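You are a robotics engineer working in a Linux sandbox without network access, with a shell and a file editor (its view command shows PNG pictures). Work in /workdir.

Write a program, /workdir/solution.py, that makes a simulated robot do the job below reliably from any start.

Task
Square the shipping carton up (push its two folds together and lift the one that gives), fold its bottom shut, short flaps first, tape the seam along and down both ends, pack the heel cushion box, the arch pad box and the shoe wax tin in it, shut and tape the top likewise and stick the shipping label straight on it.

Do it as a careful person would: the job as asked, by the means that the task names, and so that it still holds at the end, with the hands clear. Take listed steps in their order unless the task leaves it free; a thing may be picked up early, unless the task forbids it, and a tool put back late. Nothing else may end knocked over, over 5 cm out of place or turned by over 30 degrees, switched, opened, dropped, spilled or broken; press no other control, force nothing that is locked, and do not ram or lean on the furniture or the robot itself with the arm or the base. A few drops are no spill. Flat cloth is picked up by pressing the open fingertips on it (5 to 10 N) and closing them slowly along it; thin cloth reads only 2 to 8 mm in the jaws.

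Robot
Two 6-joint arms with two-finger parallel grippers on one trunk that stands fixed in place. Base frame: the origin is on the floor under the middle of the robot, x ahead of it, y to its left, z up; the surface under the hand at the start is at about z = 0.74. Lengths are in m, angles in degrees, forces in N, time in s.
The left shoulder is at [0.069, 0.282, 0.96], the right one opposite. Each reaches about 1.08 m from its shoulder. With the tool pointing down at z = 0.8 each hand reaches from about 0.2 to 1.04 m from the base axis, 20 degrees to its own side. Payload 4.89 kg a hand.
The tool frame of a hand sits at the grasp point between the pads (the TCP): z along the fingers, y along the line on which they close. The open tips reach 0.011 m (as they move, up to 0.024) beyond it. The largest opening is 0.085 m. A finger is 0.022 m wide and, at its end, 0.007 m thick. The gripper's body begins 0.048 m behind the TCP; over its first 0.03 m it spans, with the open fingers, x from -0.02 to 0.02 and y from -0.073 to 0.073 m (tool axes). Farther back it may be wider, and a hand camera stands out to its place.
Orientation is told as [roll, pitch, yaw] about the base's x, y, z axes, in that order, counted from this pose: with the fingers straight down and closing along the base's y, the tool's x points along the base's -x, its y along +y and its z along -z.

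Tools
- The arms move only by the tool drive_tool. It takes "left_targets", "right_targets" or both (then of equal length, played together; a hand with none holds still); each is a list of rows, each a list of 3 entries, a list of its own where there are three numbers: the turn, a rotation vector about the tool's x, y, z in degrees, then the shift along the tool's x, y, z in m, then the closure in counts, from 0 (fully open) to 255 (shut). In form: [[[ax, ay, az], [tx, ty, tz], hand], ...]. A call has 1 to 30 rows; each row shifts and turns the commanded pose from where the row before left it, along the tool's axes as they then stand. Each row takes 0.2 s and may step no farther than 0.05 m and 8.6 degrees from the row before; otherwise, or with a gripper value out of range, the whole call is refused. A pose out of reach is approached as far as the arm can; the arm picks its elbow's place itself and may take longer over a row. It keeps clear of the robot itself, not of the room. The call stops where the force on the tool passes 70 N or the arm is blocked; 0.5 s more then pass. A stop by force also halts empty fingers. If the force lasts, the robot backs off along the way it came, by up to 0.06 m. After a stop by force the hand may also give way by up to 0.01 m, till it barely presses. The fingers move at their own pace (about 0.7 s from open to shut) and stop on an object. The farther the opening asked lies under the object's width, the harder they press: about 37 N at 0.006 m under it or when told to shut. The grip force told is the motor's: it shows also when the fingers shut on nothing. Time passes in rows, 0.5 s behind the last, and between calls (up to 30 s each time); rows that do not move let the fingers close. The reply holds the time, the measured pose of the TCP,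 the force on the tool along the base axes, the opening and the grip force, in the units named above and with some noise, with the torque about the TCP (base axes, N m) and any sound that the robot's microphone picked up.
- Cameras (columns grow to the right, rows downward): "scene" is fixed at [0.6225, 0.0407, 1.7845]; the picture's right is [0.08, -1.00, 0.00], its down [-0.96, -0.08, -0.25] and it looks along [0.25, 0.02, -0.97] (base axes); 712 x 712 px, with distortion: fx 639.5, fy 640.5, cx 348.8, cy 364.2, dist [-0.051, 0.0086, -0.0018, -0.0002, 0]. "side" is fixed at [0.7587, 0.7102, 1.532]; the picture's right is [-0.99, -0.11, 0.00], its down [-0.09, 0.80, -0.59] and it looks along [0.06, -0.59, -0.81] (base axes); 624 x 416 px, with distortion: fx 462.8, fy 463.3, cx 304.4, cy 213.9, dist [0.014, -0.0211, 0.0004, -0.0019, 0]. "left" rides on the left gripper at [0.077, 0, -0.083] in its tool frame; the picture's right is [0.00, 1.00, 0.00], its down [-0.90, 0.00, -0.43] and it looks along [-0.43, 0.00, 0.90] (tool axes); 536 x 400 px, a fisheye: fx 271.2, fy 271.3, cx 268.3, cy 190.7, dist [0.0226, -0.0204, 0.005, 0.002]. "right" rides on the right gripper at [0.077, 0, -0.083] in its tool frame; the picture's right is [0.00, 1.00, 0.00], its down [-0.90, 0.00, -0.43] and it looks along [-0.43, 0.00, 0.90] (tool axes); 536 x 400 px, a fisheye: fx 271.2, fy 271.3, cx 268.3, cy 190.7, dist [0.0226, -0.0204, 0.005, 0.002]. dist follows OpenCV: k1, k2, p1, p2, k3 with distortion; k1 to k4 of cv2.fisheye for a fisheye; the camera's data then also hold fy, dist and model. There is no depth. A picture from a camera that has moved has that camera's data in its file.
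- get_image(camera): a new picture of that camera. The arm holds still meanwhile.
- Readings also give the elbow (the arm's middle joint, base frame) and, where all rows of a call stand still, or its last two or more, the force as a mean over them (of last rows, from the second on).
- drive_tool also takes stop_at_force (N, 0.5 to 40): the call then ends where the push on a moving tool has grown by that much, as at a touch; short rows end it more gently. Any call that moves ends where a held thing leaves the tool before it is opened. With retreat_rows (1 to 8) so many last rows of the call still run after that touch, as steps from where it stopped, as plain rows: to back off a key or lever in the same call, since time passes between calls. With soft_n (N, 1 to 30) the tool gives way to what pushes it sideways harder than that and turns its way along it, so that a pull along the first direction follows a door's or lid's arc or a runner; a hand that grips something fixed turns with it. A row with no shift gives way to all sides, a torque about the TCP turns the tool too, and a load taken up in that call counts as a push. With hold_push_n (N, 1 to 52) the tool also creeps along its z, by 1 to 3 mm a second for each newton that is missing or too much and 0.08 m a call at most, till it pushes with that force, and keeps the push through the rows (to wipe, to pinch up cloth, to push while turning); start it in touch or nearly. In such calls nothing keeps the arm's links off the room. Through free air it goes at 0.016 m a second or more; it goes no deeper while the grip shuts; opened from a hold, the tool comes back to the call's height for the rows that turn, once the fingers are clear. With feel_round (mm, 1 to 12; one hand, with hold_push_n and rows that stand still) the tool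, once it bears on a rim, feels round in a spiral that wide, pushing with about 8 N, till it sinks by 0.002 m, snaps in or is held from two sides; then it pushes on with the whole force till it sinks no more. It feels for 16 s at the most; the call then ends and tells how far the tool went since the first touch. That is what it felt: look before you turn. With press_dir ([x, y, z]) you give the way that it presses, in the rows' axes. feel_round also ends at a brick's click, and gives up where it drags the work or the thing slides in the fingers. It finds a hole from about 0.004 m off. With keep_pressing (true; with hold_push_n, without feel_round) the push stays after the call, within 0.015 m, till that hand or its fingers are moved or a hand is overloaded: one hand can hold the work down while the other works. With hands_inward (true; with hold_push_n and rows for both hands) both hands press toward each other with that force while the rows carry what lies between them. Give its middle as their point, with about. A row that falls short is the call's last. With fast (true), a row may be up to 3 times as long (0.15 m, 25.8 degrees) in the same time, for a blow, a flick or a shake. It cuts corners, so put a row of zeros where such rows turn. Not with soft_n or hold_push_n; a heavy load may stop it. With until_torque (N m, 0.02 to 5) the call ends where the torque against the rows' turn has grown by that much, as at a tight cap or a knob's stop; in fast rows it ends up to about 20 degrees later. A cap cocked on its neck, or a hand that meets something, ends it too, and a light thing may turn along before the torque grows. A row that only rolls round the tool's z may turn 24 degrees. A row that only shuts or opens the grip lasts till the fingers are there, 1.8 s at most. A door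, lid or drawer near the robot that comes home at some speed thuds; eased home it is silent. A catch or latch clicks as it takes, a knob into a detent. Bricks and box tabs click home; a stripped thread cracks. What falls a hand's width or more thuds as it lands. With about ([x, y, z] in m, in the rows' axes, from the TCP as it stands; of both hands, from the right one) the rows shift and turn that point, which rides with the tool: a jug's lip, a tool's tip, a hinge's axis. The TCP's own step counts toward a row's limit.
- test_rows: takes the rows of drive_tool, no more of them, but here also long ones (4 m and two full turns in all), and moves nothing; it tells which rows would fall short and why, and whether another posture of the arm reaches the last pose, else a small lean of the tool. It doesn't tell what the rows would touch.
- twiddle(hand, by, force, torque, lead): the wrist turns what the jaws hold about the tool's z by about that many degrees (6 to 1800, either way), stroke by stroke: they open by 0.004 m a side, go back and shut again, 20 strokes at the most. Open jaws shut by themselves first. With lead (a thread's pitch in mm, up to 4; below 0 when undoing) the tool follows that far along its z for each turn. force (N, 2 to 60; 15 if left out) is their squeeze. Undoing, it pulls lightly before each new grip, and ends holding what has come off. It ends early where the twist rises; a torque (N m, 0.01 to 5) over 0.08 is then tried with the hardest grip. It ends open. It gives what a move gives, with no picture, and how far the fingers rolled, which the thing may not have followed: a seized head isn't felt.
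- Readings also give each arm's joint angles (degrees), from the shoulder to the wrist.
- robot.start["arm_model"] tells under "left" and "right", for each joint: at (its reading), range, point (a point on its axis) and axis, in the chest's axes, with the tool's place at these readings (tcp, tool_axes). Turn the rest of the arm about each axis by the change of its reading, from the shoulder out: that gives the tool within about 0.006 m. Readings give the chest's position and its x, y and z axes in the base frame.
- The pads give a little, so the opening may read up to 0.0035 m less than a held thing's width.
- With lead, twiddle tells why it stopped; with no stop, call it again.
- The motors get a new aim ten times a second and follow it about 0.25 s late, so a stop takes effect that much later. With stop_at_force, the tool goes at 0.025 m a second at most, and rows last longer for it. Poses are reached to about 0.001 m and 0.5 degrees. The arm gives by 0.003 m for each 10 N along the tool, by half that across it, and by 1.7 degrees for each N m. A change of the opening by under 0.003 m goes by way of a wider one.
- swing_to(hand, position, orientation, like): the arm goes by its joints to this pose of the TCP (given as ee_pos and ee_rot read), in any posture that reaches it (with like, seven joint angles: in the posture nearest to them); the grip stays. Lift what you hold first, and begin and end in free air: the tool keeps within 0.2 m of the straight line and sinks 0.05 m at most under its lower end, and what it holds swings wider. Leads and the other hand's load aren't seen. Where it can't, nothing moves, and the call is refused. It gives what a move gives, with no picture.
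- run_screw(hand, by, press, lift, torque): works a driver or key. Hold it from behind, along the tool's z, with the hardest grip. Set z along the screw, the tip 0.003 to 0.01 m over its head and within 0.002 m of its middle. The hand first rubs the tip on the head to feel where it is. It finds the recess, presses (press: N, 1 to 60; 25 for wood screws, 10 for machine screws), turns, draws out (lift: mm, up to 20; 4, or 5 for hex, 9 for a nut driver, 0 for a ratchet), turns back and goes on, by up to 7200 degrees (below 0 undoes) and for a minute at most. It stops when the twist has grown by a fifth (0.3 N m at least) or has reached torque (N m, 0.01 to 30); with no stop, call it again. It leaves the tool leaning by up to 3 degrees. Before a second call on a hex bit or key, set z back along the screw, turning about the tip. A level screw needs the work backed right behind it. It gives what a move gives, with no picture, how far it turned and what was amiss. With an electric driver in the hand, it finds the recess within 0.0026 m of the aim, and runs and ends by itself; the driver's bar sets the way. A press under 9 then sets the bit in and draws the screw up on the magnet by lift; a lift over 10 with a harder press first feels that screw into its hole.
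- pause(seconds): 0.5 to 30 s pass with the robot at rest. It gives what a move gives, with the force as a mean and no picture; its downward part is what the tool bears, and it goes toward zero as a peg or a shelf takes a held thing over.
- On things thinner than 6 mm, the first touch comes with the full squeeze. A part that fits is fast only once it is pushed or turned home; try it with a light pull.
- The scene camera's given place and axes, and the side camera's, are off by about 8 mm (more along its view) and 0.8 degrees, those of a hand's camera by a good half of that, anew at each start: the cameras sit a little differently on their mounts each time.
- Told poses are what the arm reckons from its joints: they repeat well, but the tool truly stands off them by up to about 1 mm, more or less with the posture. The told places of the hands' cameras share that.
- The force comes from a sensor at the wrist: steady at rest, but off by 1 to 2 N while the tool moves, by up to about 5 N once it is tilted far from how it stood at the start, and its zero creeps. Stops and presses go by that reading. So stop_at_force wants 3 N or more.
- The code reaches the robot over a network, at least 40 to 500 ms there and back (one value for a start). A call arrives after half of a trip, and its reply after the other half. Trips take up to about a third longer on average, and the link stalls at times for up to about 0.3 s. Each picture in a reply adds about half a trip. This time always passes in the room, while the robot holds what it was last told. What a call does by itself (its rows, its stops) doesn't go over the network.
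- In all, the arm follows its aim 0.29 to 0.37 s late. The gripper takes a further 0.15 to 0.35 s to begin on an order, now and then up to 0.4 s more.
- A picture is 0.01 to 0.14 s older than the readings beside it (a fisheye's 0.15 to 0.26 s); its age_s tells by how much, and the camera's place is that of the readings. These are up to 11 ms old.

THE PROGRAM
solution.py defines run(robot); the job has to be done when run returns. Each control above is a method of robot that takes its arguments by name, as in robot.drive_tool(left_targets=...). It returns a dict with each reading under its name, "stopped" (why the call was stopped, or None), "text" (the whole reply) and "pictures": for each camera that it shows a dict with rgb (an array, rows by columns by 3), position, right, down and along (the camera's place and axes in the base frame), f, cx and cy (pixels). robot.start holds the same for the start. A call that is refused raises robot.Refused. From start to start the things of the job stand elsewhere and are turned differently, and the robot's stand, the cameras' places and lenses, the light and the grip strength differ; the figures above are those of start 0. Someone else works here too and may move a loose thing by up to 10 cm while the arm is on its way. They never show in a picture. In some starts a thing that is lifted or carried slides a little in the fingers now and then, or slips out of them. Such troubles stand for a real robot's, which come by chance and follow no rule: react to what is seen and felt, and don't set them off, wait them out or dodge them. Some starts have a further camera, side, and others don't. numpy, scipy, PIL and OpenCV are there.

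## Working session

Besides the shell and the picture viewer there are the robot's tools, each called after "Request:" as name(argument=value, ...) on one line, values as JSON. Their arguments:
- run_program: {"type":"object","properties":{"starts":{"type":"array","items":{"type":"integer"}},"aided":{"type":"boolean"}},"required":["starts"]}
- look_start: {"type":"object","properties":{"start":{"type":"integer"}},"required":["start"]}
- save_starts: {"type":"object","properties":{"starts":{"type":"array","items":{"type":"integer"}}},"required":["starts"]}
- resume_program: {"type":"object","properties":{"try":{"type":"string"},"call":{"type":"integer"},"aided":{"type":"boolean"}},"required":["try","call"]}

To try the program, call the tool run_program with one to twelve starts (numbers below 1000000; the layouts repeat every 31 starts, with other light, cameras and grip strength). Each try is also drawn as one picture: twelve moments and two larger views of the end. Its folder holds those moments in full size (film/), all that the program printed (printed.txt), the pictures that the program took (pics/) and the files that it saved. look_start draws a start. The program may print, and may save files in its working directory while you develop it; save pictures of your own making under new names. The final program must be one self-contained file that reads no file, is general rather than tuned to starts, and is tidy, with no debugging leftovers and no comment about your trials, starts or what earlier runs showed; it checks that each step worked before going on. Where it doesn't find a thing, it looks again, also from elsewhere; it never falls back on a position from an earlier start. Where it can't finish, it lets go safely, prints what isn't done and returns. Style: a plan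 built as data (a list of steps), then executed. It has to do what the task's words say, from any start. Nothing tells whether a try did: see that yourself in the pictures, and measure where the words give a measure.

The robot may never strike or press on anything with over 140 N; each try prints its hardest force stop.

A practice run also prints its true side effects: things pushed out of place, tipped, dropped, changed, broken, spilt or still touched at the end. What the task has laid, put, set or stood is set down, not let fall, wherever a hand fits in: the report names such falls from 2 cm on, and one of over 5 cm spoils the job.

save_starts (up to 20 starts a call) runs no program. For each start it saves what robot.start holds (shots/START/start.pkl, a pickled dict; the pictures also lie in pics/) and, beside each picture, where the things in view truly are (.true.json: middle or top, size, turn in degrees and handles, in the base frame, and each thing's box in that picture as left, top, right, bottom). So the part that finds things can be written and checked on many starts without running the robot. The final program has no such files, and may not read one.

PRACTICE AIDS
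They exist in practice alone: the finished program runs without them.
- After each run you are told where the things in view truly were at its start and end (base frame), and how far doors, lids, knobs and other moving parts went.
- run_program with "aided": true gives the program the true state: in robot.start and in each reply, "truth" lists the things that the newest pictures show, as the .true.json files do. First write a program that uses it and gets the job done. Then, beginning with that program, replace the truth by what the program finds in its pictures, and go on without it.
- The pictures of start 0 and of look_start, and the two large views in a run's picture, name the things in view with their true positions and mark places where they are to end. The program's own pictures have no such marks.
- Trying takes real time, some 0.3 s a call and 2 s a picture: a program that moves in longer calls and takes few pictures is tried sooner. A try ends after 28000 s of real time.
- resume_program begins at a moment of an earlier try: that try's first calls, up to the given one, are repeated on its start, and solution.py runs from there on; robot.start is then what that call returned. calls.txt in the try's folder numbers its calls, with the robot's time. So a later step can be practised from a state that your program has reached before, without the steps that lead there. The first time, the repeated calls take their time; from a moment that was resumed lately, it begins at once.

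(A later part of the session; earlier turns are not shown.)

Request:
run_program(starts=[2,0,3,22], aided=true)

```text
start 2: the program did not end by itself; ended at 212 s after 103 calls; force stops 0; side effects: none; picture: runs/030_start2/film.png
truly, at the start (base frame, m): shipping carton middle [0.788, 0.07, 0.742], turned -90.0 degrees; heel cushion box middle [0.853, 0.449, 0.767], turned -171.0 degrees; shipping carton inside top [0.743, 0.07, 0.833], turned -90.0 degrees; arch pad box middle [0.865, 0.37, 0.764], turned -171.0 degrees; shoe wax tin middle [0.877, 0.292, 0.761], turned -171.0 degrees; shipping label middle [0.709, -0.34, 0.815], turned -90.0 degrees; shipping carton back bottom flap middle [0.692, -0.11, 0.752], turned to 0.0 degrees (shut 90.0, open 0.0); shipping carton right bottom flap middle [0.696, -0.13, 0.745], turned to -0.0 degrees (shut 90.0, open 0.0); shipping carton back wall middle [0.788, -0.11, 0.752], turned to 178.0 degrees (shut 90.0, open 0.0); shipping carton right wall middle [0.788, -0.13, 0.745], turned to 2.0 degrees (shut 90.0, open 0.0); label feeder middle [0.723, -0.34, 0.777], turned -90.0 degrees; shipping carton back top flap middle [0.884, -0.11, 0.752], turned to 0.0 degrees (shut 90.0, open 0.0); shipping carton right top flap middle [0.88, -0.13, 0.745], turned to -0.0 degrees (shut 90.0, open 0.0); shipping carton front bottom flap middle [0.692, 0.07, 0.742], turned to 0.0 degrees (shut 90.0, open 0.0); shipping carton left bottom flap middle [0.696, 0.09, 0.749], turned to 0.0 degrees (shut 90.0, open 0.0); shipping carton left wall middle [0.788, 0.09, 0.749], turned to 2.0 degrees (shut 90.0, open 0.0)
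truly, at the end (base frame, m): shipping carton middle [0.664, -0.034, 0.881], turned -40.0 degrees; heel cushion box middle [0.853, 0.449, 0.767], turned -171.0 degrees; shipping carton inside top [0.723, 0.036, 0.926], turned -40.0 degrees; arch pad box middle [0.865, 0.37, 0.764], turned -171.0 degrees; shoe wax tin middle [0.877, 0.292, 0.761], turned -171.0 degrees; shipping label middle [0.709, -0.34, 0.815], turned -90.0 degrees; shipping carton front bottom flap middle [0.687, -0.007, 0.96], turned to 52.2 degrees (shut 90.0, open 0.0); shipping carton left bottom flap middle [0.674, 0.076, 0.929], turned to 88.8 degrees (shut 90.0, open 0.0); shipping carton back bottom flap middle [0.764, 0.077, 0.963], turned to 48.0 degrees (shut 90.0, open 0.0); shipping carton left wall middle [0.64, 0.107, 0.881], turned to 88.4 degrees (shut 90.0, open 0.0); shipping carton right bottom flap middle [0.776, -0.008, 0.929], turned to 88.6 degrees (shut 90.0, open 0.0); shipping carton right wall middle [0.811, -0.038, 0.881], turned to 88.4 degrees (shut 90.0, open 0.0); shipping carton back wall middle [0.786, 0.103, 0.881], turned to 91.6 degrees (shut 90.0, open 0.0); shipping carton left top flap middle [0.64, 0.107, 0.789], turned to -0.0 degrees (shut 90.0, open 0.0); shipping carton front top flap middle [0.665, -0.034, 0.785], turned to 1.1 degrees (shut 90.0, open 0.0); shipping carton right top flap middle [0.81, -0.038, 0.789], turned to -0.0 degrees (shut 90.0, open 0.0)
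truly, parts that move: shipping carton back bottom flap turns from 90 (shut) to 0 (open) degrees: 0 at the start, 0 to 85 on the way, 48 at the end; shipping carton right bottom flap turns from 90 (shut) to 0 (open) degrees: -0 at the start, -0 to 124.3 on the way, 88.6 at the end; shipping carton back wall turns from 90 (shut) to 0 (open) degrees: 178 at the start, 50.3 to 178 on the way, 91.6 at the end; shipping carton right wall turns from 90 (shut) to 0 (open) degrees: 2 at the start, 2 to 129.7 on the way, 88.4 at the end; shipping carton back top flap turns from 90 (shut) to 0 (open) degrees: 0 at the start, 0 to 1.3 on the way, 1.2 at the end; shipping carton right top flap turns from 90 (shut) to 0 (open) degrees: -0 at the start, -0 to -0 on the way, -0 at the end; shipping carton front bottom flap turns from 90 (shut) to 0 (open) degrees: 0 at the start, 0 to 89.6 on the way, 52.2 at the end; shipping carton left bottom flap turns from 90 (shut) to 0 (open) degrees: 0 at the start, -0.1 to 115.1 on the way, 88.8 at the end

start 0: the program did not end by itself; ended at 544 s after 262 calls; force stops 0; side effects: order gun is still touched; picture: runs/030_start0/film.png
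truly, at the start (base frame, m): shipping carton middle [0.845, 0.09, 0.742], turned -107.0 degrees; heel cushion box middle [0.872, 0.438, 0.767], turned 136.0 degrees; shipping carton inside top [0.803, 0.103, 0.833], turned -107.0 degrees; arch pad box middle [0.817, 0.381, 0.764], turned 136.0 degrees; shoe wax tin middle [0.762, 0.323, 0.761], turned 136.0 degrees; shipping label middle [0.717, -0.301, 0.815], turned -104.0 degrees; shipping carton back bottom flap middle [0.7, -0.053, 0.752], turned to 0.0 degrees (shut 90.0, open 0.0); shipping carton right bottom flap middle [0.698, -0.074, 0.745], turned to -0.0 degrees (shut 90.0, open 0.0); label feeder middle [0.731, -0.304, 0.777], turned -104.0 degrees; shipping carton back wall middle [0.792, -0.082, 0.752], turned to 178.0 degrees (shut 90.0, open 0.0); shipping carton back top flap middle [0.884, -0.111, 0.752], turned to 0.0 degrees (shut 90.0, open 0.0); shipping carton front bottom flap middle [0.754, 0.118, 0.742], turned to 0.0 degrees (shut 90.0, open 0.0); shipping carton left bottom flap middle [0.763, 0.136, 0.749], turned to 0.0 degrees (shut 90.0, open 0.0); order board middle [0.818, 0.382, 0.744], turned 136.0 degrees; red tape gun middle [0.883, -0.338, 0.769], turned 90.0 degrees
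truly, at the end (base frame, m): shipping carton middle [0.681, -0.048, 0.881], turned -34.0 degrees; heel cushion box middle [0.872, 0.438, 0.767], turned 136.0 degrees; shipping carton inside top [0.732, 0.028, 0.926], turned -34.0 degrees; arch pad box middle [0.817, 0.381, 0.764], turned 136.0 degrees; shoe wax tin middle [0.762, 0.323, 0.761], turned 136.0 degrees; shipping label middle [0.717, -0.301, 0.815], turned -104.0 degrees; red tape gun middle [0.574, 0.145, 1.027], turned -38.0 degrees; shipping carton back bottom flap middle [0.762, 0.063, 0.932], turned to 90.2 degrees (shut 90.0, open 0.0); shipping carton right bottom flap middle [0.789, -0.01, 0.928], turned to 90.0 degrees (shut 90.0, open 0.0); shipping carton left bottom flap middle [0.679, 0.063, 0.928], turned to 90.0 degrees (shut 90.0, open 0.0); shipping carton back wall middle [0.788, 0.101, 0.881], turned to 91.5 degrees (shut 90.0, open 0.0); shipping carton front bottom flap middle [0.706, -0.01, 0.932], turned to 90.2 degrees (shut 90.0, open 0.0); shipping carton left wall middle [0.642, 0.09, 0.881], turned to 88.5 degrees (shut 90.0, open 0.0); shipping carton right wall middle [0.827, -0.037, 0.881], turned to 88.5 degrees (shut 90.0, open 0.0); shipping carton back top flap middle [0.788, 0.1, 0.785], turned to 0.8 degrees (shut 90.0, open 0.0); shipping carton left top flap middle [0.642, 0.09, 0.789], turned to -0.0 degrees (shut 90.0, open 0.0)
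truly, parts that move: shipping carton back bottom flap turns from 90 (shut) to 0 (open) degrees: 0 at the start, 0 to 90.3 on the way, 90.2 at the end; shipping carton right bottom flap turns from 90 (shut) to 0 (open) degrees: -0 at the start, -0 to 127.7 on the way, 90 at the end; shipping carton back wall turns from 90 (shut) to 0 (open) degrees: 178 at the start, 49.8 to 178 on the way, 91.5 at the end; shipping carton back top flap turns from 90 (shut) to 0 (open) degrees: 0 at the start, -0.2 to 2 on the way, 0.8 at the end; shipping carton front bottom flap turns from 90 (shut) to 0 (open) degrees: 0 at the start, 0 to 90.3 on the way, 90.2 at the end; shipping carton left bottom flap turns from 90 (shut) to 0 (open) degrees: 0 at the start, -0.1 to 113.9 on the way, 90 at the end; shipping carton left wall turns from 90 (shut) to 0 (open) degrees: 2 at the start, 2 to 130.2 on the way, 88.5 at the end; shipping carton left top flap turns from 90 (shut) to 0 (open) degrees: 0 at the start, 0 to 0 on the way, -0 at the end
Could not make room at the folds of the carton: the carton did not slide along.
Could not check the bottom tape: the tape does not cover the seam.
Could not tape the bottom: the tape gun is no longer where it was.

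start 3: the program did not end by itself; ended at 296 s after 148 calls; force stops 0; side effects: none; picture: runs/030_start3/film.png
truly, at the start (base frame, m): shipping carton middle [0.788, 0.02, 0.742], turned -90.0 degrees; heel cushion box middle [0.92, 0.336, 0.767], turned 138.0 degrees; shipping carton inside top [0.743, 0.02, 0.833], turned -90.0 degrees; arch pad box middle [0.867, 0.277, 0.764], turned 138.0 degrees; shoe wax tin middle [0.814, 0.218, 0.761], turned 138.0 degrees; shipping label middle [0.709, -0.39, 0.815], turned -90.0 degrees; shipping carton back bottom flap middle [0.692, -0.16, 0.752], turned to 0.0 degrees (shut 90.0, open 0.0); shipping carton right bottom flap middle [0.696, -0.18, 0.745], turned to -0.0 degrees (shut 90.0, open 0.0); shipping carton back wall middle [0.788, -0.16, 0.752], turned to 178.0 degrees (shut 90.0, open 0.0); label feeder middle [0.723, -0.39, 0.777], turned -90.0 degrees; shipping carton front bottom flap middle [0.692, 0.02, 0.742], turned to 0.0 degrees (shut 90.0, open 0.0); shipping carton left bottom flap middle [0.696, 0.04, 0.749], turned to 0.0 degrees (shut 90.0, open 0.0); shipping carton back top flap middle [0.884, -0.16, 0.752], turned to 0.0 degrees (shut 90.0, open 0.0); shipping carton left wall middle [0.788, 0.04, 0.749], turned to 2.0 degrees (shut 90.0, open 0.0); shipping carton front top flap middle [0.884, 0.02, 0.742], turned to 0.0 degrees (shut 90.0, open 0.0); shipping carton left top flap middle [0.88, 0.04, 0.749], turned to 0.0 degrees (shut 90.0, open 0.0)
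truly, at the end (base frame, m): shipping carton middle [0.669, -0.138, 0.881], turned -38.0 degrees; heel cushion box middle [0.92, 0.336, 0.767], turned 138.0 degrees; shipping carton inside top [0.726, -0.066, 0.926], turned -38.0 degrees; arch pad box middle [0.867, 0.277, 0.764], turned 138.0 degrees; shoe wax tin middle [0.814, 0.218, 0.761], turned 138.0 degrees; shipping label middle [0.709, -0.39, 0.815], turned -90.0 degrees; red tape gun middle [0.887, -0.457, 0.769], turned 90.0 degrees; label feeder middle [0.723, -0.39, 0.777], turned -90.0 degrees; upturned shoe middle [1.128, -0.58, 0.82], turned -90.0 degrees; shipping carton right wall middle [0.815, -0.136, 0.881], turned to 88.9 degrees (shut 90.0, open 0.0); shipping carton right top flap middle [0.815, -0.136, 0.789], turned to -0.0 degrees (shut 90.0, open 0.0); shipping carton right bottom flap middle [0.78, -0.107, 0.928], turned to 90.0 degrees (shut 90.0, open 0.0); order board middle [0.868, 0.278, 0.744], turned 138.0 degrees; wooden sole middle [1.334, -0.5, 0.754], turned -90.0 degrees; shipping carton front top flap middle [0.669, -0.137, 0.785], turned to 0.8 degrees (shut 90.0, open 0.0)
truly, parts that move: shipping carton back bottom flap turns from 90 (shut) to 0 (open) degrees: 0 at the start, 0 to 90.3 on the way, 90.2 at the end; shipping carton right bottom flap turns from 90 (shut) to 0 (open) degrees: -0 at the start, -0 to 123.8 on the way, 90 at the end; shipping carton back wall turns from 90 (shut) to 0 (open) degrees: 178 at the start, 50.8 to 178 on the way, 91.1 at the end; shipping carton front bottom flap turns from 90 (shut) to 0 (open) degrees: 0 at the start, 0 to 90.3 on the way, 90.2 at the end; shipping carton left bottom flap turns from 90 (shut) to 0 (open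) degrees: 0 at the start, -0.1 to 114.1 on the way, 90 at the end; shipping carton back top flap turns from 90 (shut) to 0 (open) degrees: 0 at the start, -0.1 to 1.9 on the way, 1.8 at the end; shipping carton left wall turns from 90 (shut) to 0 (open) degrees: 2 at the start, 2 to 129.2 on the way, 88.9 at the end; shipping carton front top flap turns from 90 (shut) to 0 (open) degrees: 0 at the start, 0 to 2 on the way, 0.8 at the end

start 22: the program did not end by itself; ended at 198 s after 98 calls; force stops 0; side effects: none; picture: runs/030_start22/film.png
truly, at the start (base frame, m): heel cushion box middle [0.84, 0.464, 0.767], turned 63.0 degrees; shipping carton inside top [0.798, 0.159, 0.833], turned -117.0 degrees; arch pad box middle [0.768, 0.5, 0.764], turned 63.0 degrees; shoe wax tin middle [0.698, 0.536, 0.761], turned 63.0 degrees; shipping label middle [0.689, -0.253, 0.815], turned -112.0 degrees; order board middle [0.77, 0.499, 0.744], turned 63.0 degrees; shipping carton right bottom flap middle [0.666, 0.001, 0.745], turned to -0.0 degrees (shut 90.0, open 0.0); shipping carton back bottom flap middle [0.672, 0.021, 0.752], turned to 0.0 degrees (shut 90.0, open 0.0); label feeder middle [0.702, -0.258, 0.777], turned -112.0 degrees; shipping carton right wall middle [0.749, -0.04, 0.745], turned to 2.0 degrees (shut 90.0, open 0.0); shipping carton back wall middle [0.758, -0.022, 0.752], turned to 178.0 degrees (shut 90.0, open 0.0); shipping carton left bottom flap middle [0.765, 0.198, 0.749], turned to 0.0 degrees (shut 90.0, open 0.0); shipping carton front bottom flap middle [0.752, 0.182, 0.742], turned to 0.0 degrees (shut 90.0, open 0.0); shipping carton right top flap middle [0.832, -0.082, 0.745], turned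 to -0.0 degrees (shut 90.0, open 0.0); shipping carton back top flap middle [0.844, -0.065, 0.752], turned to 0.0 degrees (shut 90.0, open 0.0)
truly, at the end (base frame, m): shipping carton middle [0.637, -0.05, 0.881], turned -90.0 degrees; heel cushion box middle [0.84, 0.464, 0.767], turned 63.0 degrees; shipping carton inside top [0.729, -0.05, 0.926], turned -90.0 degrees; arch pad box middle [0.768, 0.5, 0.764], turned 63.0 degrees; shoe wax tin middle [0.698, 0.536, 0.761], turned 63.0 degrees; shipping label middle [0.689, -0.253, 0.815], turned -112.0 degrees; shipping carton right bottom flap middle [0.729, -0.163, 0.974], turned to 0.0 degrees (shut 90.0, open 0.0); shipping carton left bottom flap middle [0.729, 0.061, 0.974], turned to -0.1 degrees (shut 90.0, open 0.0); shipping carton front bottom flap middle [0.637, -0.05, 0.978], turned to 0.1 degrees (shut 90.0, open 0.0); shipping carton back bottom flap middle [0.821, -0.052, 0.978], turned to -0.0 degrees (shut 90.0, open 0.0); shipping carton right wall middle [0.729, -0.163, 0.881], turned to 89.4 degrees (shut 90.0, open 0.0); shipping carton left wall middle [0.729, 0.061, 0.881], turned to 89.4 degrees (shut 90.0, open 0.0); shipping carton back wall middle [0.821, -0.052, 0.881], turned to 90.6 degrees (shut 90.0, open 0.0); shipping carton right top flap middle [0.729, -0.163, 0.789], turned to -0.0 degrees (shut 90.0, open 0.0); shipping carton left top flap middle [0.729, 0.061, 0.789], turned to -0.0 degrees (shut 90.0, open 0.0); label feeder middle [0.702, -0.258, 0.777], turned -112.0 degrees
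truly, parts that move: shipping carton right bottom flap turns from 90 (shut) to 0 (open) degrees: -0 at the start, -0 to -0 on the way, 0 at the end; shipping carton back bottom flap turns from 90 (shut) to 0 (open) degrees: 0 at the start, 0 to 0 on the way, -0 at the end; shipping carton right wall turns from 90 (shut) to 0 (open) degrees: 2 at the start, 2 to 128.7 on the way, 89.4 at the end; shipping carton back wall turns from 90 (shut) to 0 (open) degrees: 178 at the start, 51.3 to 178 on the way, 90.6 at the end; shipping carton left bottom flap turns from 90 (shut) to 0 (open) degrees: 0 at the start, -0.1 to 0 on the way, -0.1 at the end; shipping carton front bottom flap turns from 90 (shut) to 0 (open) degrees: 0 at the start, 0 to 0.2 on the way, 0.1 at the end; shipping carton right top flap turns from 90 (shut) to 0 (open) degrees: -0 at the start, -0 to -0 on the way, -0 at the end; shipping carton back top flap turns from 90 (shut) to 0 (open) degrees: 0 at the start, 0 to 0.2 on the way, 0.2 at the end
Could not push the folds together and lift one: there is no room for the arms.
```

```bash
cd /workdir; for s in 2 0 3 22; do echo "=== $s"; ls -la --time-style=full-iso runs/030_start$s | awk '{print $5,$7,$9}' | tr '\n' ';'; echo; cat runs/030_start$s/printed.txt | tail -8 | cut -c1-200; tail -4 runs/030_start$s/log.txt | cut -c1-220; tail -2 runs/030_start$s/calls.txt | cut -c1-200; done; free -m; df -h /workdir /tmp | tail -2; du -sh runs; ps aux --sort=-%mem | head -5 | cut -c1-200
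```

```text
=== 2
  ;4096 23:47:45.419281863 .;4096 23:38:51.895259360 ..;2069 00:00:00.000000000 calls.txt;0 23:47:24.083280963 dump.pkl;4096 23:47:45.387281862 film;1271133 00:00:00.000000000 film.png;7066 23:47:23.263280929 log.txt;4096 23:47:22.361602135 pics;0 23:38:52.462407187 printed.txt;95416 23:38:51.899624944 solution.py;
 97 203.7 fold_long_flaps:1418[0] |l 752 64 961 F-3.0 -1.9 6.9 o50.0 |r 699 4 958 F1.5 1.7 2.9 o50.0
 98 205.5 fold_long_flaps:1419[4] |l 783 102 1034 F-0.9 0.0 1.0 o50.0 |r 669 -33 1033 F-0.8 0.6 -1.2 o50.0
 99 209.7 fold_long_flaps:1421/tr/fi[14] |l 589 115 1149 F0.5 -1.6 1.4 o84.8 |r 636 -96 1149 F-0.4 -0.2 -0.4 o85.3
   loc#47 carton 725.6 34.4 49.5 88.3 89.7 48.9 90.0 | sh 0.91 fm 204 n 687 fits 4 cpu 0.9 | err 0.6 -0.1 -0.2 -0.1 1.0 -1.2 bbf=48 fbf=52 ftf=1 lbf=89 lw=88 rbf=89 z881 tilt90
102 211.2 s get_image
103 211.5 s get_image
=== 0
  ;4096 00:01:50.599317512 .;4096 23:38:51.895259360 ..;5551 00:00:00.000000000 calls.txt;0 00:00:52.467315060 dump.pkl;4096 00:01:50.567317510 film;1095403 00:00:00.000000000 film.png;18436 00:00:52.293938293 log.txt;12288 23:58:19.816901783 pics;214 23:56:01.431302784 printed.txt;95416 23:38:48.960327502 solution.py;
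Could not make room at the folds of the carton: the carton did not slide along.
Could not check the bottom tape: the tape does not cover the seam.
Could not tape the bottom: the tape gun is no longer where it was.
259 538.0 tape:1571[19] |r 535 176 1032 F0.3 4.7 -4.9 o22.3 T0.20 0.22 -0.46 g37
260 540.1 tape:1571[6] |r 553 162 1048 F0.7 4.0 -4.4 o22.3 T0.14 0.27 -0.34 g37
261 541.8 tape:1571[4] |r 564 154 1055 F-1.4 6.0 -4.2 o22.3 T0.32 0.66 -0.32 g36 heard: snap
262 544.1 tape:1574[7] |l 776 88 1010 F0.1 -0.6 0.3 o0.0 |r 541 172 1055 F1.1 3.9 -4.3 o22.3 T0.14 0.27 -0.29 g37
261 541.8 s drive_tool
262 544.1 s drive_tool
=== 3
  ;4096 23:52:00.367292617 .;4096 23:38:51.895259360 ..;3071 00:00:00.000000000 calls.txt;0 23:51:38.747291705 dump.pkl;4096 23:52:00.347292616 film;1049840 00:00:00.000000000 film.png;10102 23:51:38.614193871 log.txt;4096 23:51:25.473471262 pics;0 23:38:51.422928603 printed.txt;95416 23:38:50.822209153 solution.py;
145 291.4 put_back:1495[5] |r 903 -500 789 F-0.1 0.2 -2.6 o22.0
146 293.3 set_down:1480[8] |r 903 -500 774 F0.2 -0.2 -3.7 o22.0 STOP in row 6 (right hand): the force on the tool changed
147 294.7 set_down:1487/gr[1] |r 903 -500 774 F-0.1 0.3 0.6 o55.6
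148 296.0 put_back:1500[2] |r 902 -511 854 F-0.1 0.6 0.9 o55.6
147 294.7 s drive_tool
148 296.0 s drive_tool
=== 22
  ;4096 23:46:37.699279007 .;4096 23:38:51.895259360 ..;1953 00:00:00.000000000 calls.txt;0 23:46:19.511278240 dump.pkl;4096 23:46:37.687279007 film;1109244 00:00:00.000000000 film.png;8510 23:46:17.955278174 log.txt;4096 23:46:16.529912558 pics;79 23:41:15.527265418 printed.txt;95416 23:38:50.495916650 solution.py;
Could not push the folds together and lift one: there is no room for the arms.
   loc#47 carton 730.5 -49.3 -0.3 89.0 1.3 0.6 90.0 | sh 0.77 fm 121 n 585 fits 4 cpu 0.8 | err 1.5 1.7 -0.3 -0.4 1.3 0.6 lw=89 z881 tilt90
   loc#50 heel cush 843.7 477.3 71.4 0.0 | sh 1.00 fm 5 n 22 fits 1 cpu 0.1 | err 3.7 13.3 8.4 BAD
   loc#52 shoe wax  695.4 554.8 0.0 0.0 | sh 0.00 fm 0 n 19 fits 1 cpu 0.0 | err -2.6 18.8 0.0 BAD
   NOTFOUND#53 order boa 760.8 164.0 83.3 | sh 0.22 fm 1 n 89 fits 4 cpu 0.3
97 197.8 s get_image
98 198.0 s get_image
               total        used        free      shared  buff/cache   available
Mem:            3984         256        3822          13          59        3728
Swap:              0           0           0
/dev/vda        252G  2.3G   79G   3% /
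/dev/vda        252G  2.3G   79G   3% /
611M	runs
USER       PID %CPU %MEM    VSZ   RSS TTY      STAT START   TIME COMMAND
root         1  0.2  0.3  66440 13724 ?        S<Ll Dec23   0:49 /process_api --firecracker-init --addr 0.0.0.0:2024 --max-ws-buffer-size 32768 --block-local-connections --log-vsock-port 5002 --contro
agent     7393  0.0  0.1   7112  4216 ?        R    00:03   0:00 ps aux --sort=-%mem
agent      446  0.0  0.0   6256  3496 ?        Ss   Dec23   0:00 bash /dev/fd/3
```

```bash
cd /workdir; dmesg 2>/dev/null | grep -i "killed process" | tail -4 | cut -c1-160; cut -c1-190 runs/030_start22/log.txt | head -75
```

```text
== step 0 find the things on the bench after call 0
  1   2.1 survey:1076/tr[6] |l 641 323 1134 F-0.1 0.7 0.2 o85.3 |r 642 -264 1134 F-0.6 1.0 2.3 o85.3
  6   7.7 survey:1082/tr[10] |l 767 210 1048 F0.9 1.2 0.9 o85.3 |r 668 20 1048 F0.4 0.0 1.6 o85.3
 10  12.1 survey:1082/tr[8] |l 668 120 1048 F0.4 1.2 0.7 o85.3 |r 766 -70 1048 F0.7 0.6 0.8 o85.3
   loc#0 tape gun 941.8 -156.8 94.2 | sh 0.96 fm 48 n 345 fits 3 cpu 3.5 | err -0.2 1.2 1.2
   loc#1 label fee 691.0 -252.2 -22.1 75.0 | sh 0.99 fm 89 n 292 fits 3 cpu 1.2 | err 2.0 0.8 -0.1
   loc#2 heel cush 841.4 466.7 63.9 9.0 | sh 0.84 fm 30 n 260 fits 3 cpu 1.6 | err 1.4 2.7 0.9
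   loc#3 arch pad  769.2 502.2 63.8 9.0 | sh 0.75 fm 20 n 208 fits 3 cpu 1.6 | err 1.2 2.2 0.8
   loc#4 shoe wax  697.5 537.0 0.0 9.0 | sh 0.94 fm 40 n 187 fits 3 cpu 0.5 | err -0.5 1.0 0.0
   loc#5 order boa 879.4 156.0 63.5 | sh 0.61 fm 92 n 520 fits 3 cpu 1.5
== step 1 make room at the folds of the carton after call 13
 14  32.5 make_room:1253/tr/ap[26] |l 866 193 860 F0.6 -0.2 0.2 o52.6 |r 732 -76 860 F0.6 0.9 0.7 o51.8
   loc#6 carton 798.5 57.7 -26.6 2.3 0.0 0.0 0.0 | sh 0.92 fm 97 n 330 fits 1 cpu 0.2 | err 0.5 -0.8 -0.1 0.3 0.0 0.0 lw=2 z742 tilt0
 19  36.5 make_room:1255[2] |l 866 191 785 F0.3 -0.1 0.6 o52.6 |r 731 -76 785 F0.4 0.6 1.2 o52.6
 20  42.1 make_room:1256[24] |l 754 192 770 F6.2 1.6 10.8 o54.0 |r 752 -108 772 F3.8 1.3 14.0 o54.4
 21  43.4 make_room:1257[3] |l 752 192 791 F2.3 1.4 -2.7 o51.5 |r 752 -110 790 F1.1 -0.4 -2.0 o51.8 STOP in row 3 (left hand): the held thing left the tool; 
 22  44.7 make_room:1257[2] |l 748 191 863 F0.5 0.0 -0.1 o51.5 |r 747 -108 863 F1.0 0.3 0.3 o51.8
 23  50.1 make_room:1259/tr/fi[20] |l 609 120 1018 F0.6 1.4 1.3 o85.3 |r 654 -89 1018 F1.1 0.7 1.3 o85.3
   loc#7 carton 752.8 43.1 -0.5 2.3 0.0 0.0 0.0 | sh 1.00 fm 215 n 560 fits 1 cpu 0.2 | err 0.8 1.1 0.0 0.3 0.0 0.0 lw=2 z742 tilt0
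   loc#13 order boa 782.6 165.9 89.4 | sh 0.65 fm 35 n 206 fits 4 cpu 0.4
== step 2 push the folds together and lift one after call 27
 28  59.0 open_up:1274/tr/ap[19] |l 753 258 874 F-0.1 -0.2 -0.1 o52.6 |r 748 -174 875 F0.2 -0.4 1.4 o51.8
   loc#14 carton 753.3 41.6 -0.4 2.3 0.0 0.0 0.0 | sh 0.90 fm 95 n 322 fits 1 cpu 0.2 | err 1.3 -0.4 0.1 0.3 0.0 0.0 lw=2 z742 tilt0
FAILURE there is no room for the arms [('open_up', 1275), ('choose', 1906), ('choose', 353), ('require', 1903), ('require', 26)]
PRINT Could not push the folds together and lift one: there is no room for the arms.
 34  68.7 recover:1723/tr/fi[24] |l 695 190 1018 F1.3 1.3 0.7 o85.3 |r 734 -116 1019 F0.9 0.0 -0.2 o85.3
   loc#15 carton 752.8 42.9 -0.5 2.3 0.0 0.0 0.0 | sh 1.00 fm 181 n 574 fits 1 cpu 0.2 | err 0.8 0.9 0.1 0.3 0.0 0.0 lw=2 z742 tilt0
   NOTFOUND#18 heel cush 840.9 465.7 63.6 0.0 | sh 0.42 fm 7 n 81 fits 4 cpu 0.4 | err 0.9 1.7 0.6
   loc#19 arch pad  771.1 503.1 63.3 0.0 | sh 0.59 fm 6 n 70 fits 4 cpu 0.4 | err 3.1 3.1 0.3
   loc#20 shoe wax  696.0 564.3 0.0 0.0 | sh 1.00 fm 6 n 66 fits 1 cpu 0.1 | err -2.0 28.3 0.0 BAD
   NOTFOUND#21 order boa 782.6 165.9 89.4 | sh 0.56 fm 18 n 190 fits 4 cpu 0.4
== step 1 make room at the folds of the carton after call 38
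 39  79.5 make_room:1253/tr/ap[24] |l 752 191 863 F0.3 0.0 0.3 o52.6 |r 748 -106 863 F0.3 0.2 1.3 o51.8
   loc#22 carton 753.1 42.0 -0.4 2.3 0.0 0.0 0.0 | sh 0.93 fm 60 n 282 fits 1 cpu 0.2 | err 1.1 -0.0 0.1 0.3 0.0 0.0 lw=2 z742 tilt0
 44  83.4 make_room:1255[2] |l 752 190 788 F0.3 -0.8 0.3 o52.6 |r 749 -107 788 F0.1 0.6 1.4 o51.8
 45  86.4 make_room:1256[11] |l 778 225 771 F-4.0 -2.5 8.6 o53.6 |r 776 -72 772 F-3.8 -3.1 12.2 o53.6
 46  87.7 make_room:1257[3] |l 780 228 778 F1.6 0.3 -2.5 o52.6 |r 779 -72 780 F1.7 1.2 -1.6 o51.8 STOP in row 3 (left hand): the held thing left the tool; 
 47  88.9 make_room:1257[2] |l 778 227 863 F0.4 -0.1 -0.5 o52.6 |r 779 -71 862 F-0.2 0.4 0.6 o51.8
 48  95.1 make_room:1259/tr/fi[24] |l 723 227 1019 F1.0 1.4 0.6 o85.3 |r 764 -80 1018 F1.0 0.6 0.9 o85.3
   loc#23 carton 778.3 78.2 -0.2 2.3 0.0 0.0 0.0 | sh 1.00 fm 183 n 578 fits 1 cpu 0.2 | err 0.3 1.2 -0.2 0.3 0.0 0.0 lw=2 z742 tilt0
   loc#26 heel cush 845.2 487.0 59.8 0.0 | sh 0.46 fm 3 n 63 fits 4 cpu 0.4 | err 5.2 23.0 -3.2 BAD
   loc#27 arch pad  770.3 515.7 55.8 0.0 | sh 0.57 fm 2 n 51 fits 4 cpu 0.4 | err 2.3 15.7 -7.2 BAD
   loc#28 shoe wax  694.5 563.2 0.0 0.0 | sh 1.00 fm 6 n 62 fits 1 cpu 0.1 | err -3.5 27.2 0.0 BAD
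   NOTFOUND#29 order boa 782.6 165.9 89.4 | sh 0.55 fm 18 n 190 fits 4 cpu 0.4
== step 2 push the folds together and lift one after call 52
 53 105.3 open_up:1274/tr/ap[23] |l 778 293 874 F0.8 -0.4 0.0 o52.6 |r 776 -138 874 F0.5 0.4 1.1 o51.8
   loc#30 carton 778.9 76.9 -0.1 2.3 0.0 0.0 0.0 | sh 0.91 fm 111 n 337 fits 1 cpu 0.2 | err 0.9 -0.1 -0.1 0.3 0.0 0.0 lw=2 z742 tilt0
 58 109.0 open_up:1276[2] |l 778 291 785 F0.8 -0.3 0.2 o52.6 |r 777 -140 784 F-0.6 0.0 0.9 o51.8
 59 111.8 open_up:1280[10] |l 778 287 765 F1.2 9.5 0.0 o52.6 |r 777 -134 794 F-0.3 -8.7 1.7 o51.8
 60 114.1 open_up:1281[7] |l 779 287 765 F-0.6 34.9 3.5 o52.6 |r 778 -132 792 F0.2 -34.8 4.5 o51.8
 61 118.2 open_up:1282[16] |l 778 288 764 F1.1 7.4 -1.1 o52.6 |r 777 -26 928 F0.2 -3.9 8.0 o52.6
 62 121.8 open_up:1283[0] |l 778 287 764 F0.2 5.9 -1.4 o52.6 |r 777 -25 928 F-0.6 -4.1 6.9 o51.8
 63 124.3 open_up:1284[8] |l 778 292 794 F0.8 -0.3 -0.3 o52.6 |r 777 -126 858 F0.0 1.2 0.6 o51.8
 64 130.6 open_up:1287/tr/fi[24] |l 722 230 1041 F1.5 1.5 0.7 o85.3 |r 763 -77 1041 F0.7 1.0 0.3 o85.3
   loc#31 carton 777.9 81.3 -0.2 18.1 0.0 0.0 0.0 | sh 0.97 fm 178 n 553 fits 8 cpu 1.3 | err 0.4 1.3 0.1 0.6 0.0 0.0 lw=18 z742 tilt0
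   loc#34 heel cush 839.2 489.1 68.4 0.0 | sh 0.50 fm 3 n 62 fits 4 cpu 0.4 | err -0.8 25.1 5.4 BAD
   loc#35 arch pad  771.9 520.0 57.2 0.0 | sh 0.73 fm 4 n 45 fits 4 cpu 0.4 | err 3.9 20.0 -5.8 BAD
   loc#36 shoe wax  694.8 561.5 0.0 0.0 | sh 1.00 fm 7 n 62 fits 1 cpu 0.1 | err -3.2 25.5 0.0 BAD
== step 3 set the carton square after call 68
      choose 15 0.017
 69 141.9 set_square:1303/tr/ap[24] |l 572 151 809 F-1.7 -0.3 2.0 o0.0 |r 770 -135 874 F0.8 0.6 1.3 o0.0
   loc#38 carton 778.4 80.3 -0.3 18.1 0.0 0.0 0.0 | sh 0.66 fm 103 n 482 fits 4 cpu 0.8 | err 0.9 0.3 -0.1 0.6 0.0 0.0 lw=18 z742 tilt0
 74 146.6 set_square:1304[4] |l 653 151 776 F-2.2 0.5 1.7 o0.0 |r 769 -133 804 F-0.3 0.4 2.0 o0.0
 75 148.2 set_square:1306[4] |l 653 150 766 F-1.7 0.2 5.3 o0.0
 76 152.3 set_square:1307[16] |r 769 148 892 F1.2 0.2 2.0 o0.0
 77 161.0 set_square:1308[0] |l 652 151 766 F-1.9 0.9 5.3 o0.0 |r 770 148 892 F0.4 -0.1 2.0 o0.0
 78 163.8 set_square:1309[9] |r 770 -54 912 F0.2 -0.1 1.3 o0.0
 79 165.3 set_square:1310[3] |l 573 151 809 F-1.2 -0.1 1.8 o0.0 |r 769 -64 941 F-0.1 0.5 1.2 o0.0
 80 171.7 set_square:1312/tr/fi[24] |l 722 299 1103 F1.1 1.3 0.7 o85.3 |r 762 -8 1103 F0.4 -0.5 1.5 o85.3
   loc#39 carton 790.8 153.0 -6.8 77.1 0.0 0.0 0.0 | sh 0.90 fm 173 n 563 fits 8 cpu 1.4 | err 0.3 1.5 0.1 0.2 0.0 0.0 lw=77 z742 tilt0
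   loc#42 heel cush 843.7 477.3 71.4 0.0 | sh 0.68 fm 2 n 34 fits 4 cpu 0.5 | err 3.7 13.3 8.4 BAD
   loc#43 arch pad  769.4 504.3 66.3 0.0 | sh 0.73 fm 6 n 44 fits 4 cpu 0.4 | err 1.4 4.3 3.3
   loc#44 shoe wax  695.4 554.8 0.0 0.0 | sh 1.00 fm 8 n 56 fits 1 cpu 0.1 | err -2.6 18.8 0.0 BAD
   loc#45 order boa 760.8 164.0 83.3 | sh 0.77 fm 1 n 44 fits 1 cpu 0.1
== step 4 stand it bottom up after call 84
```

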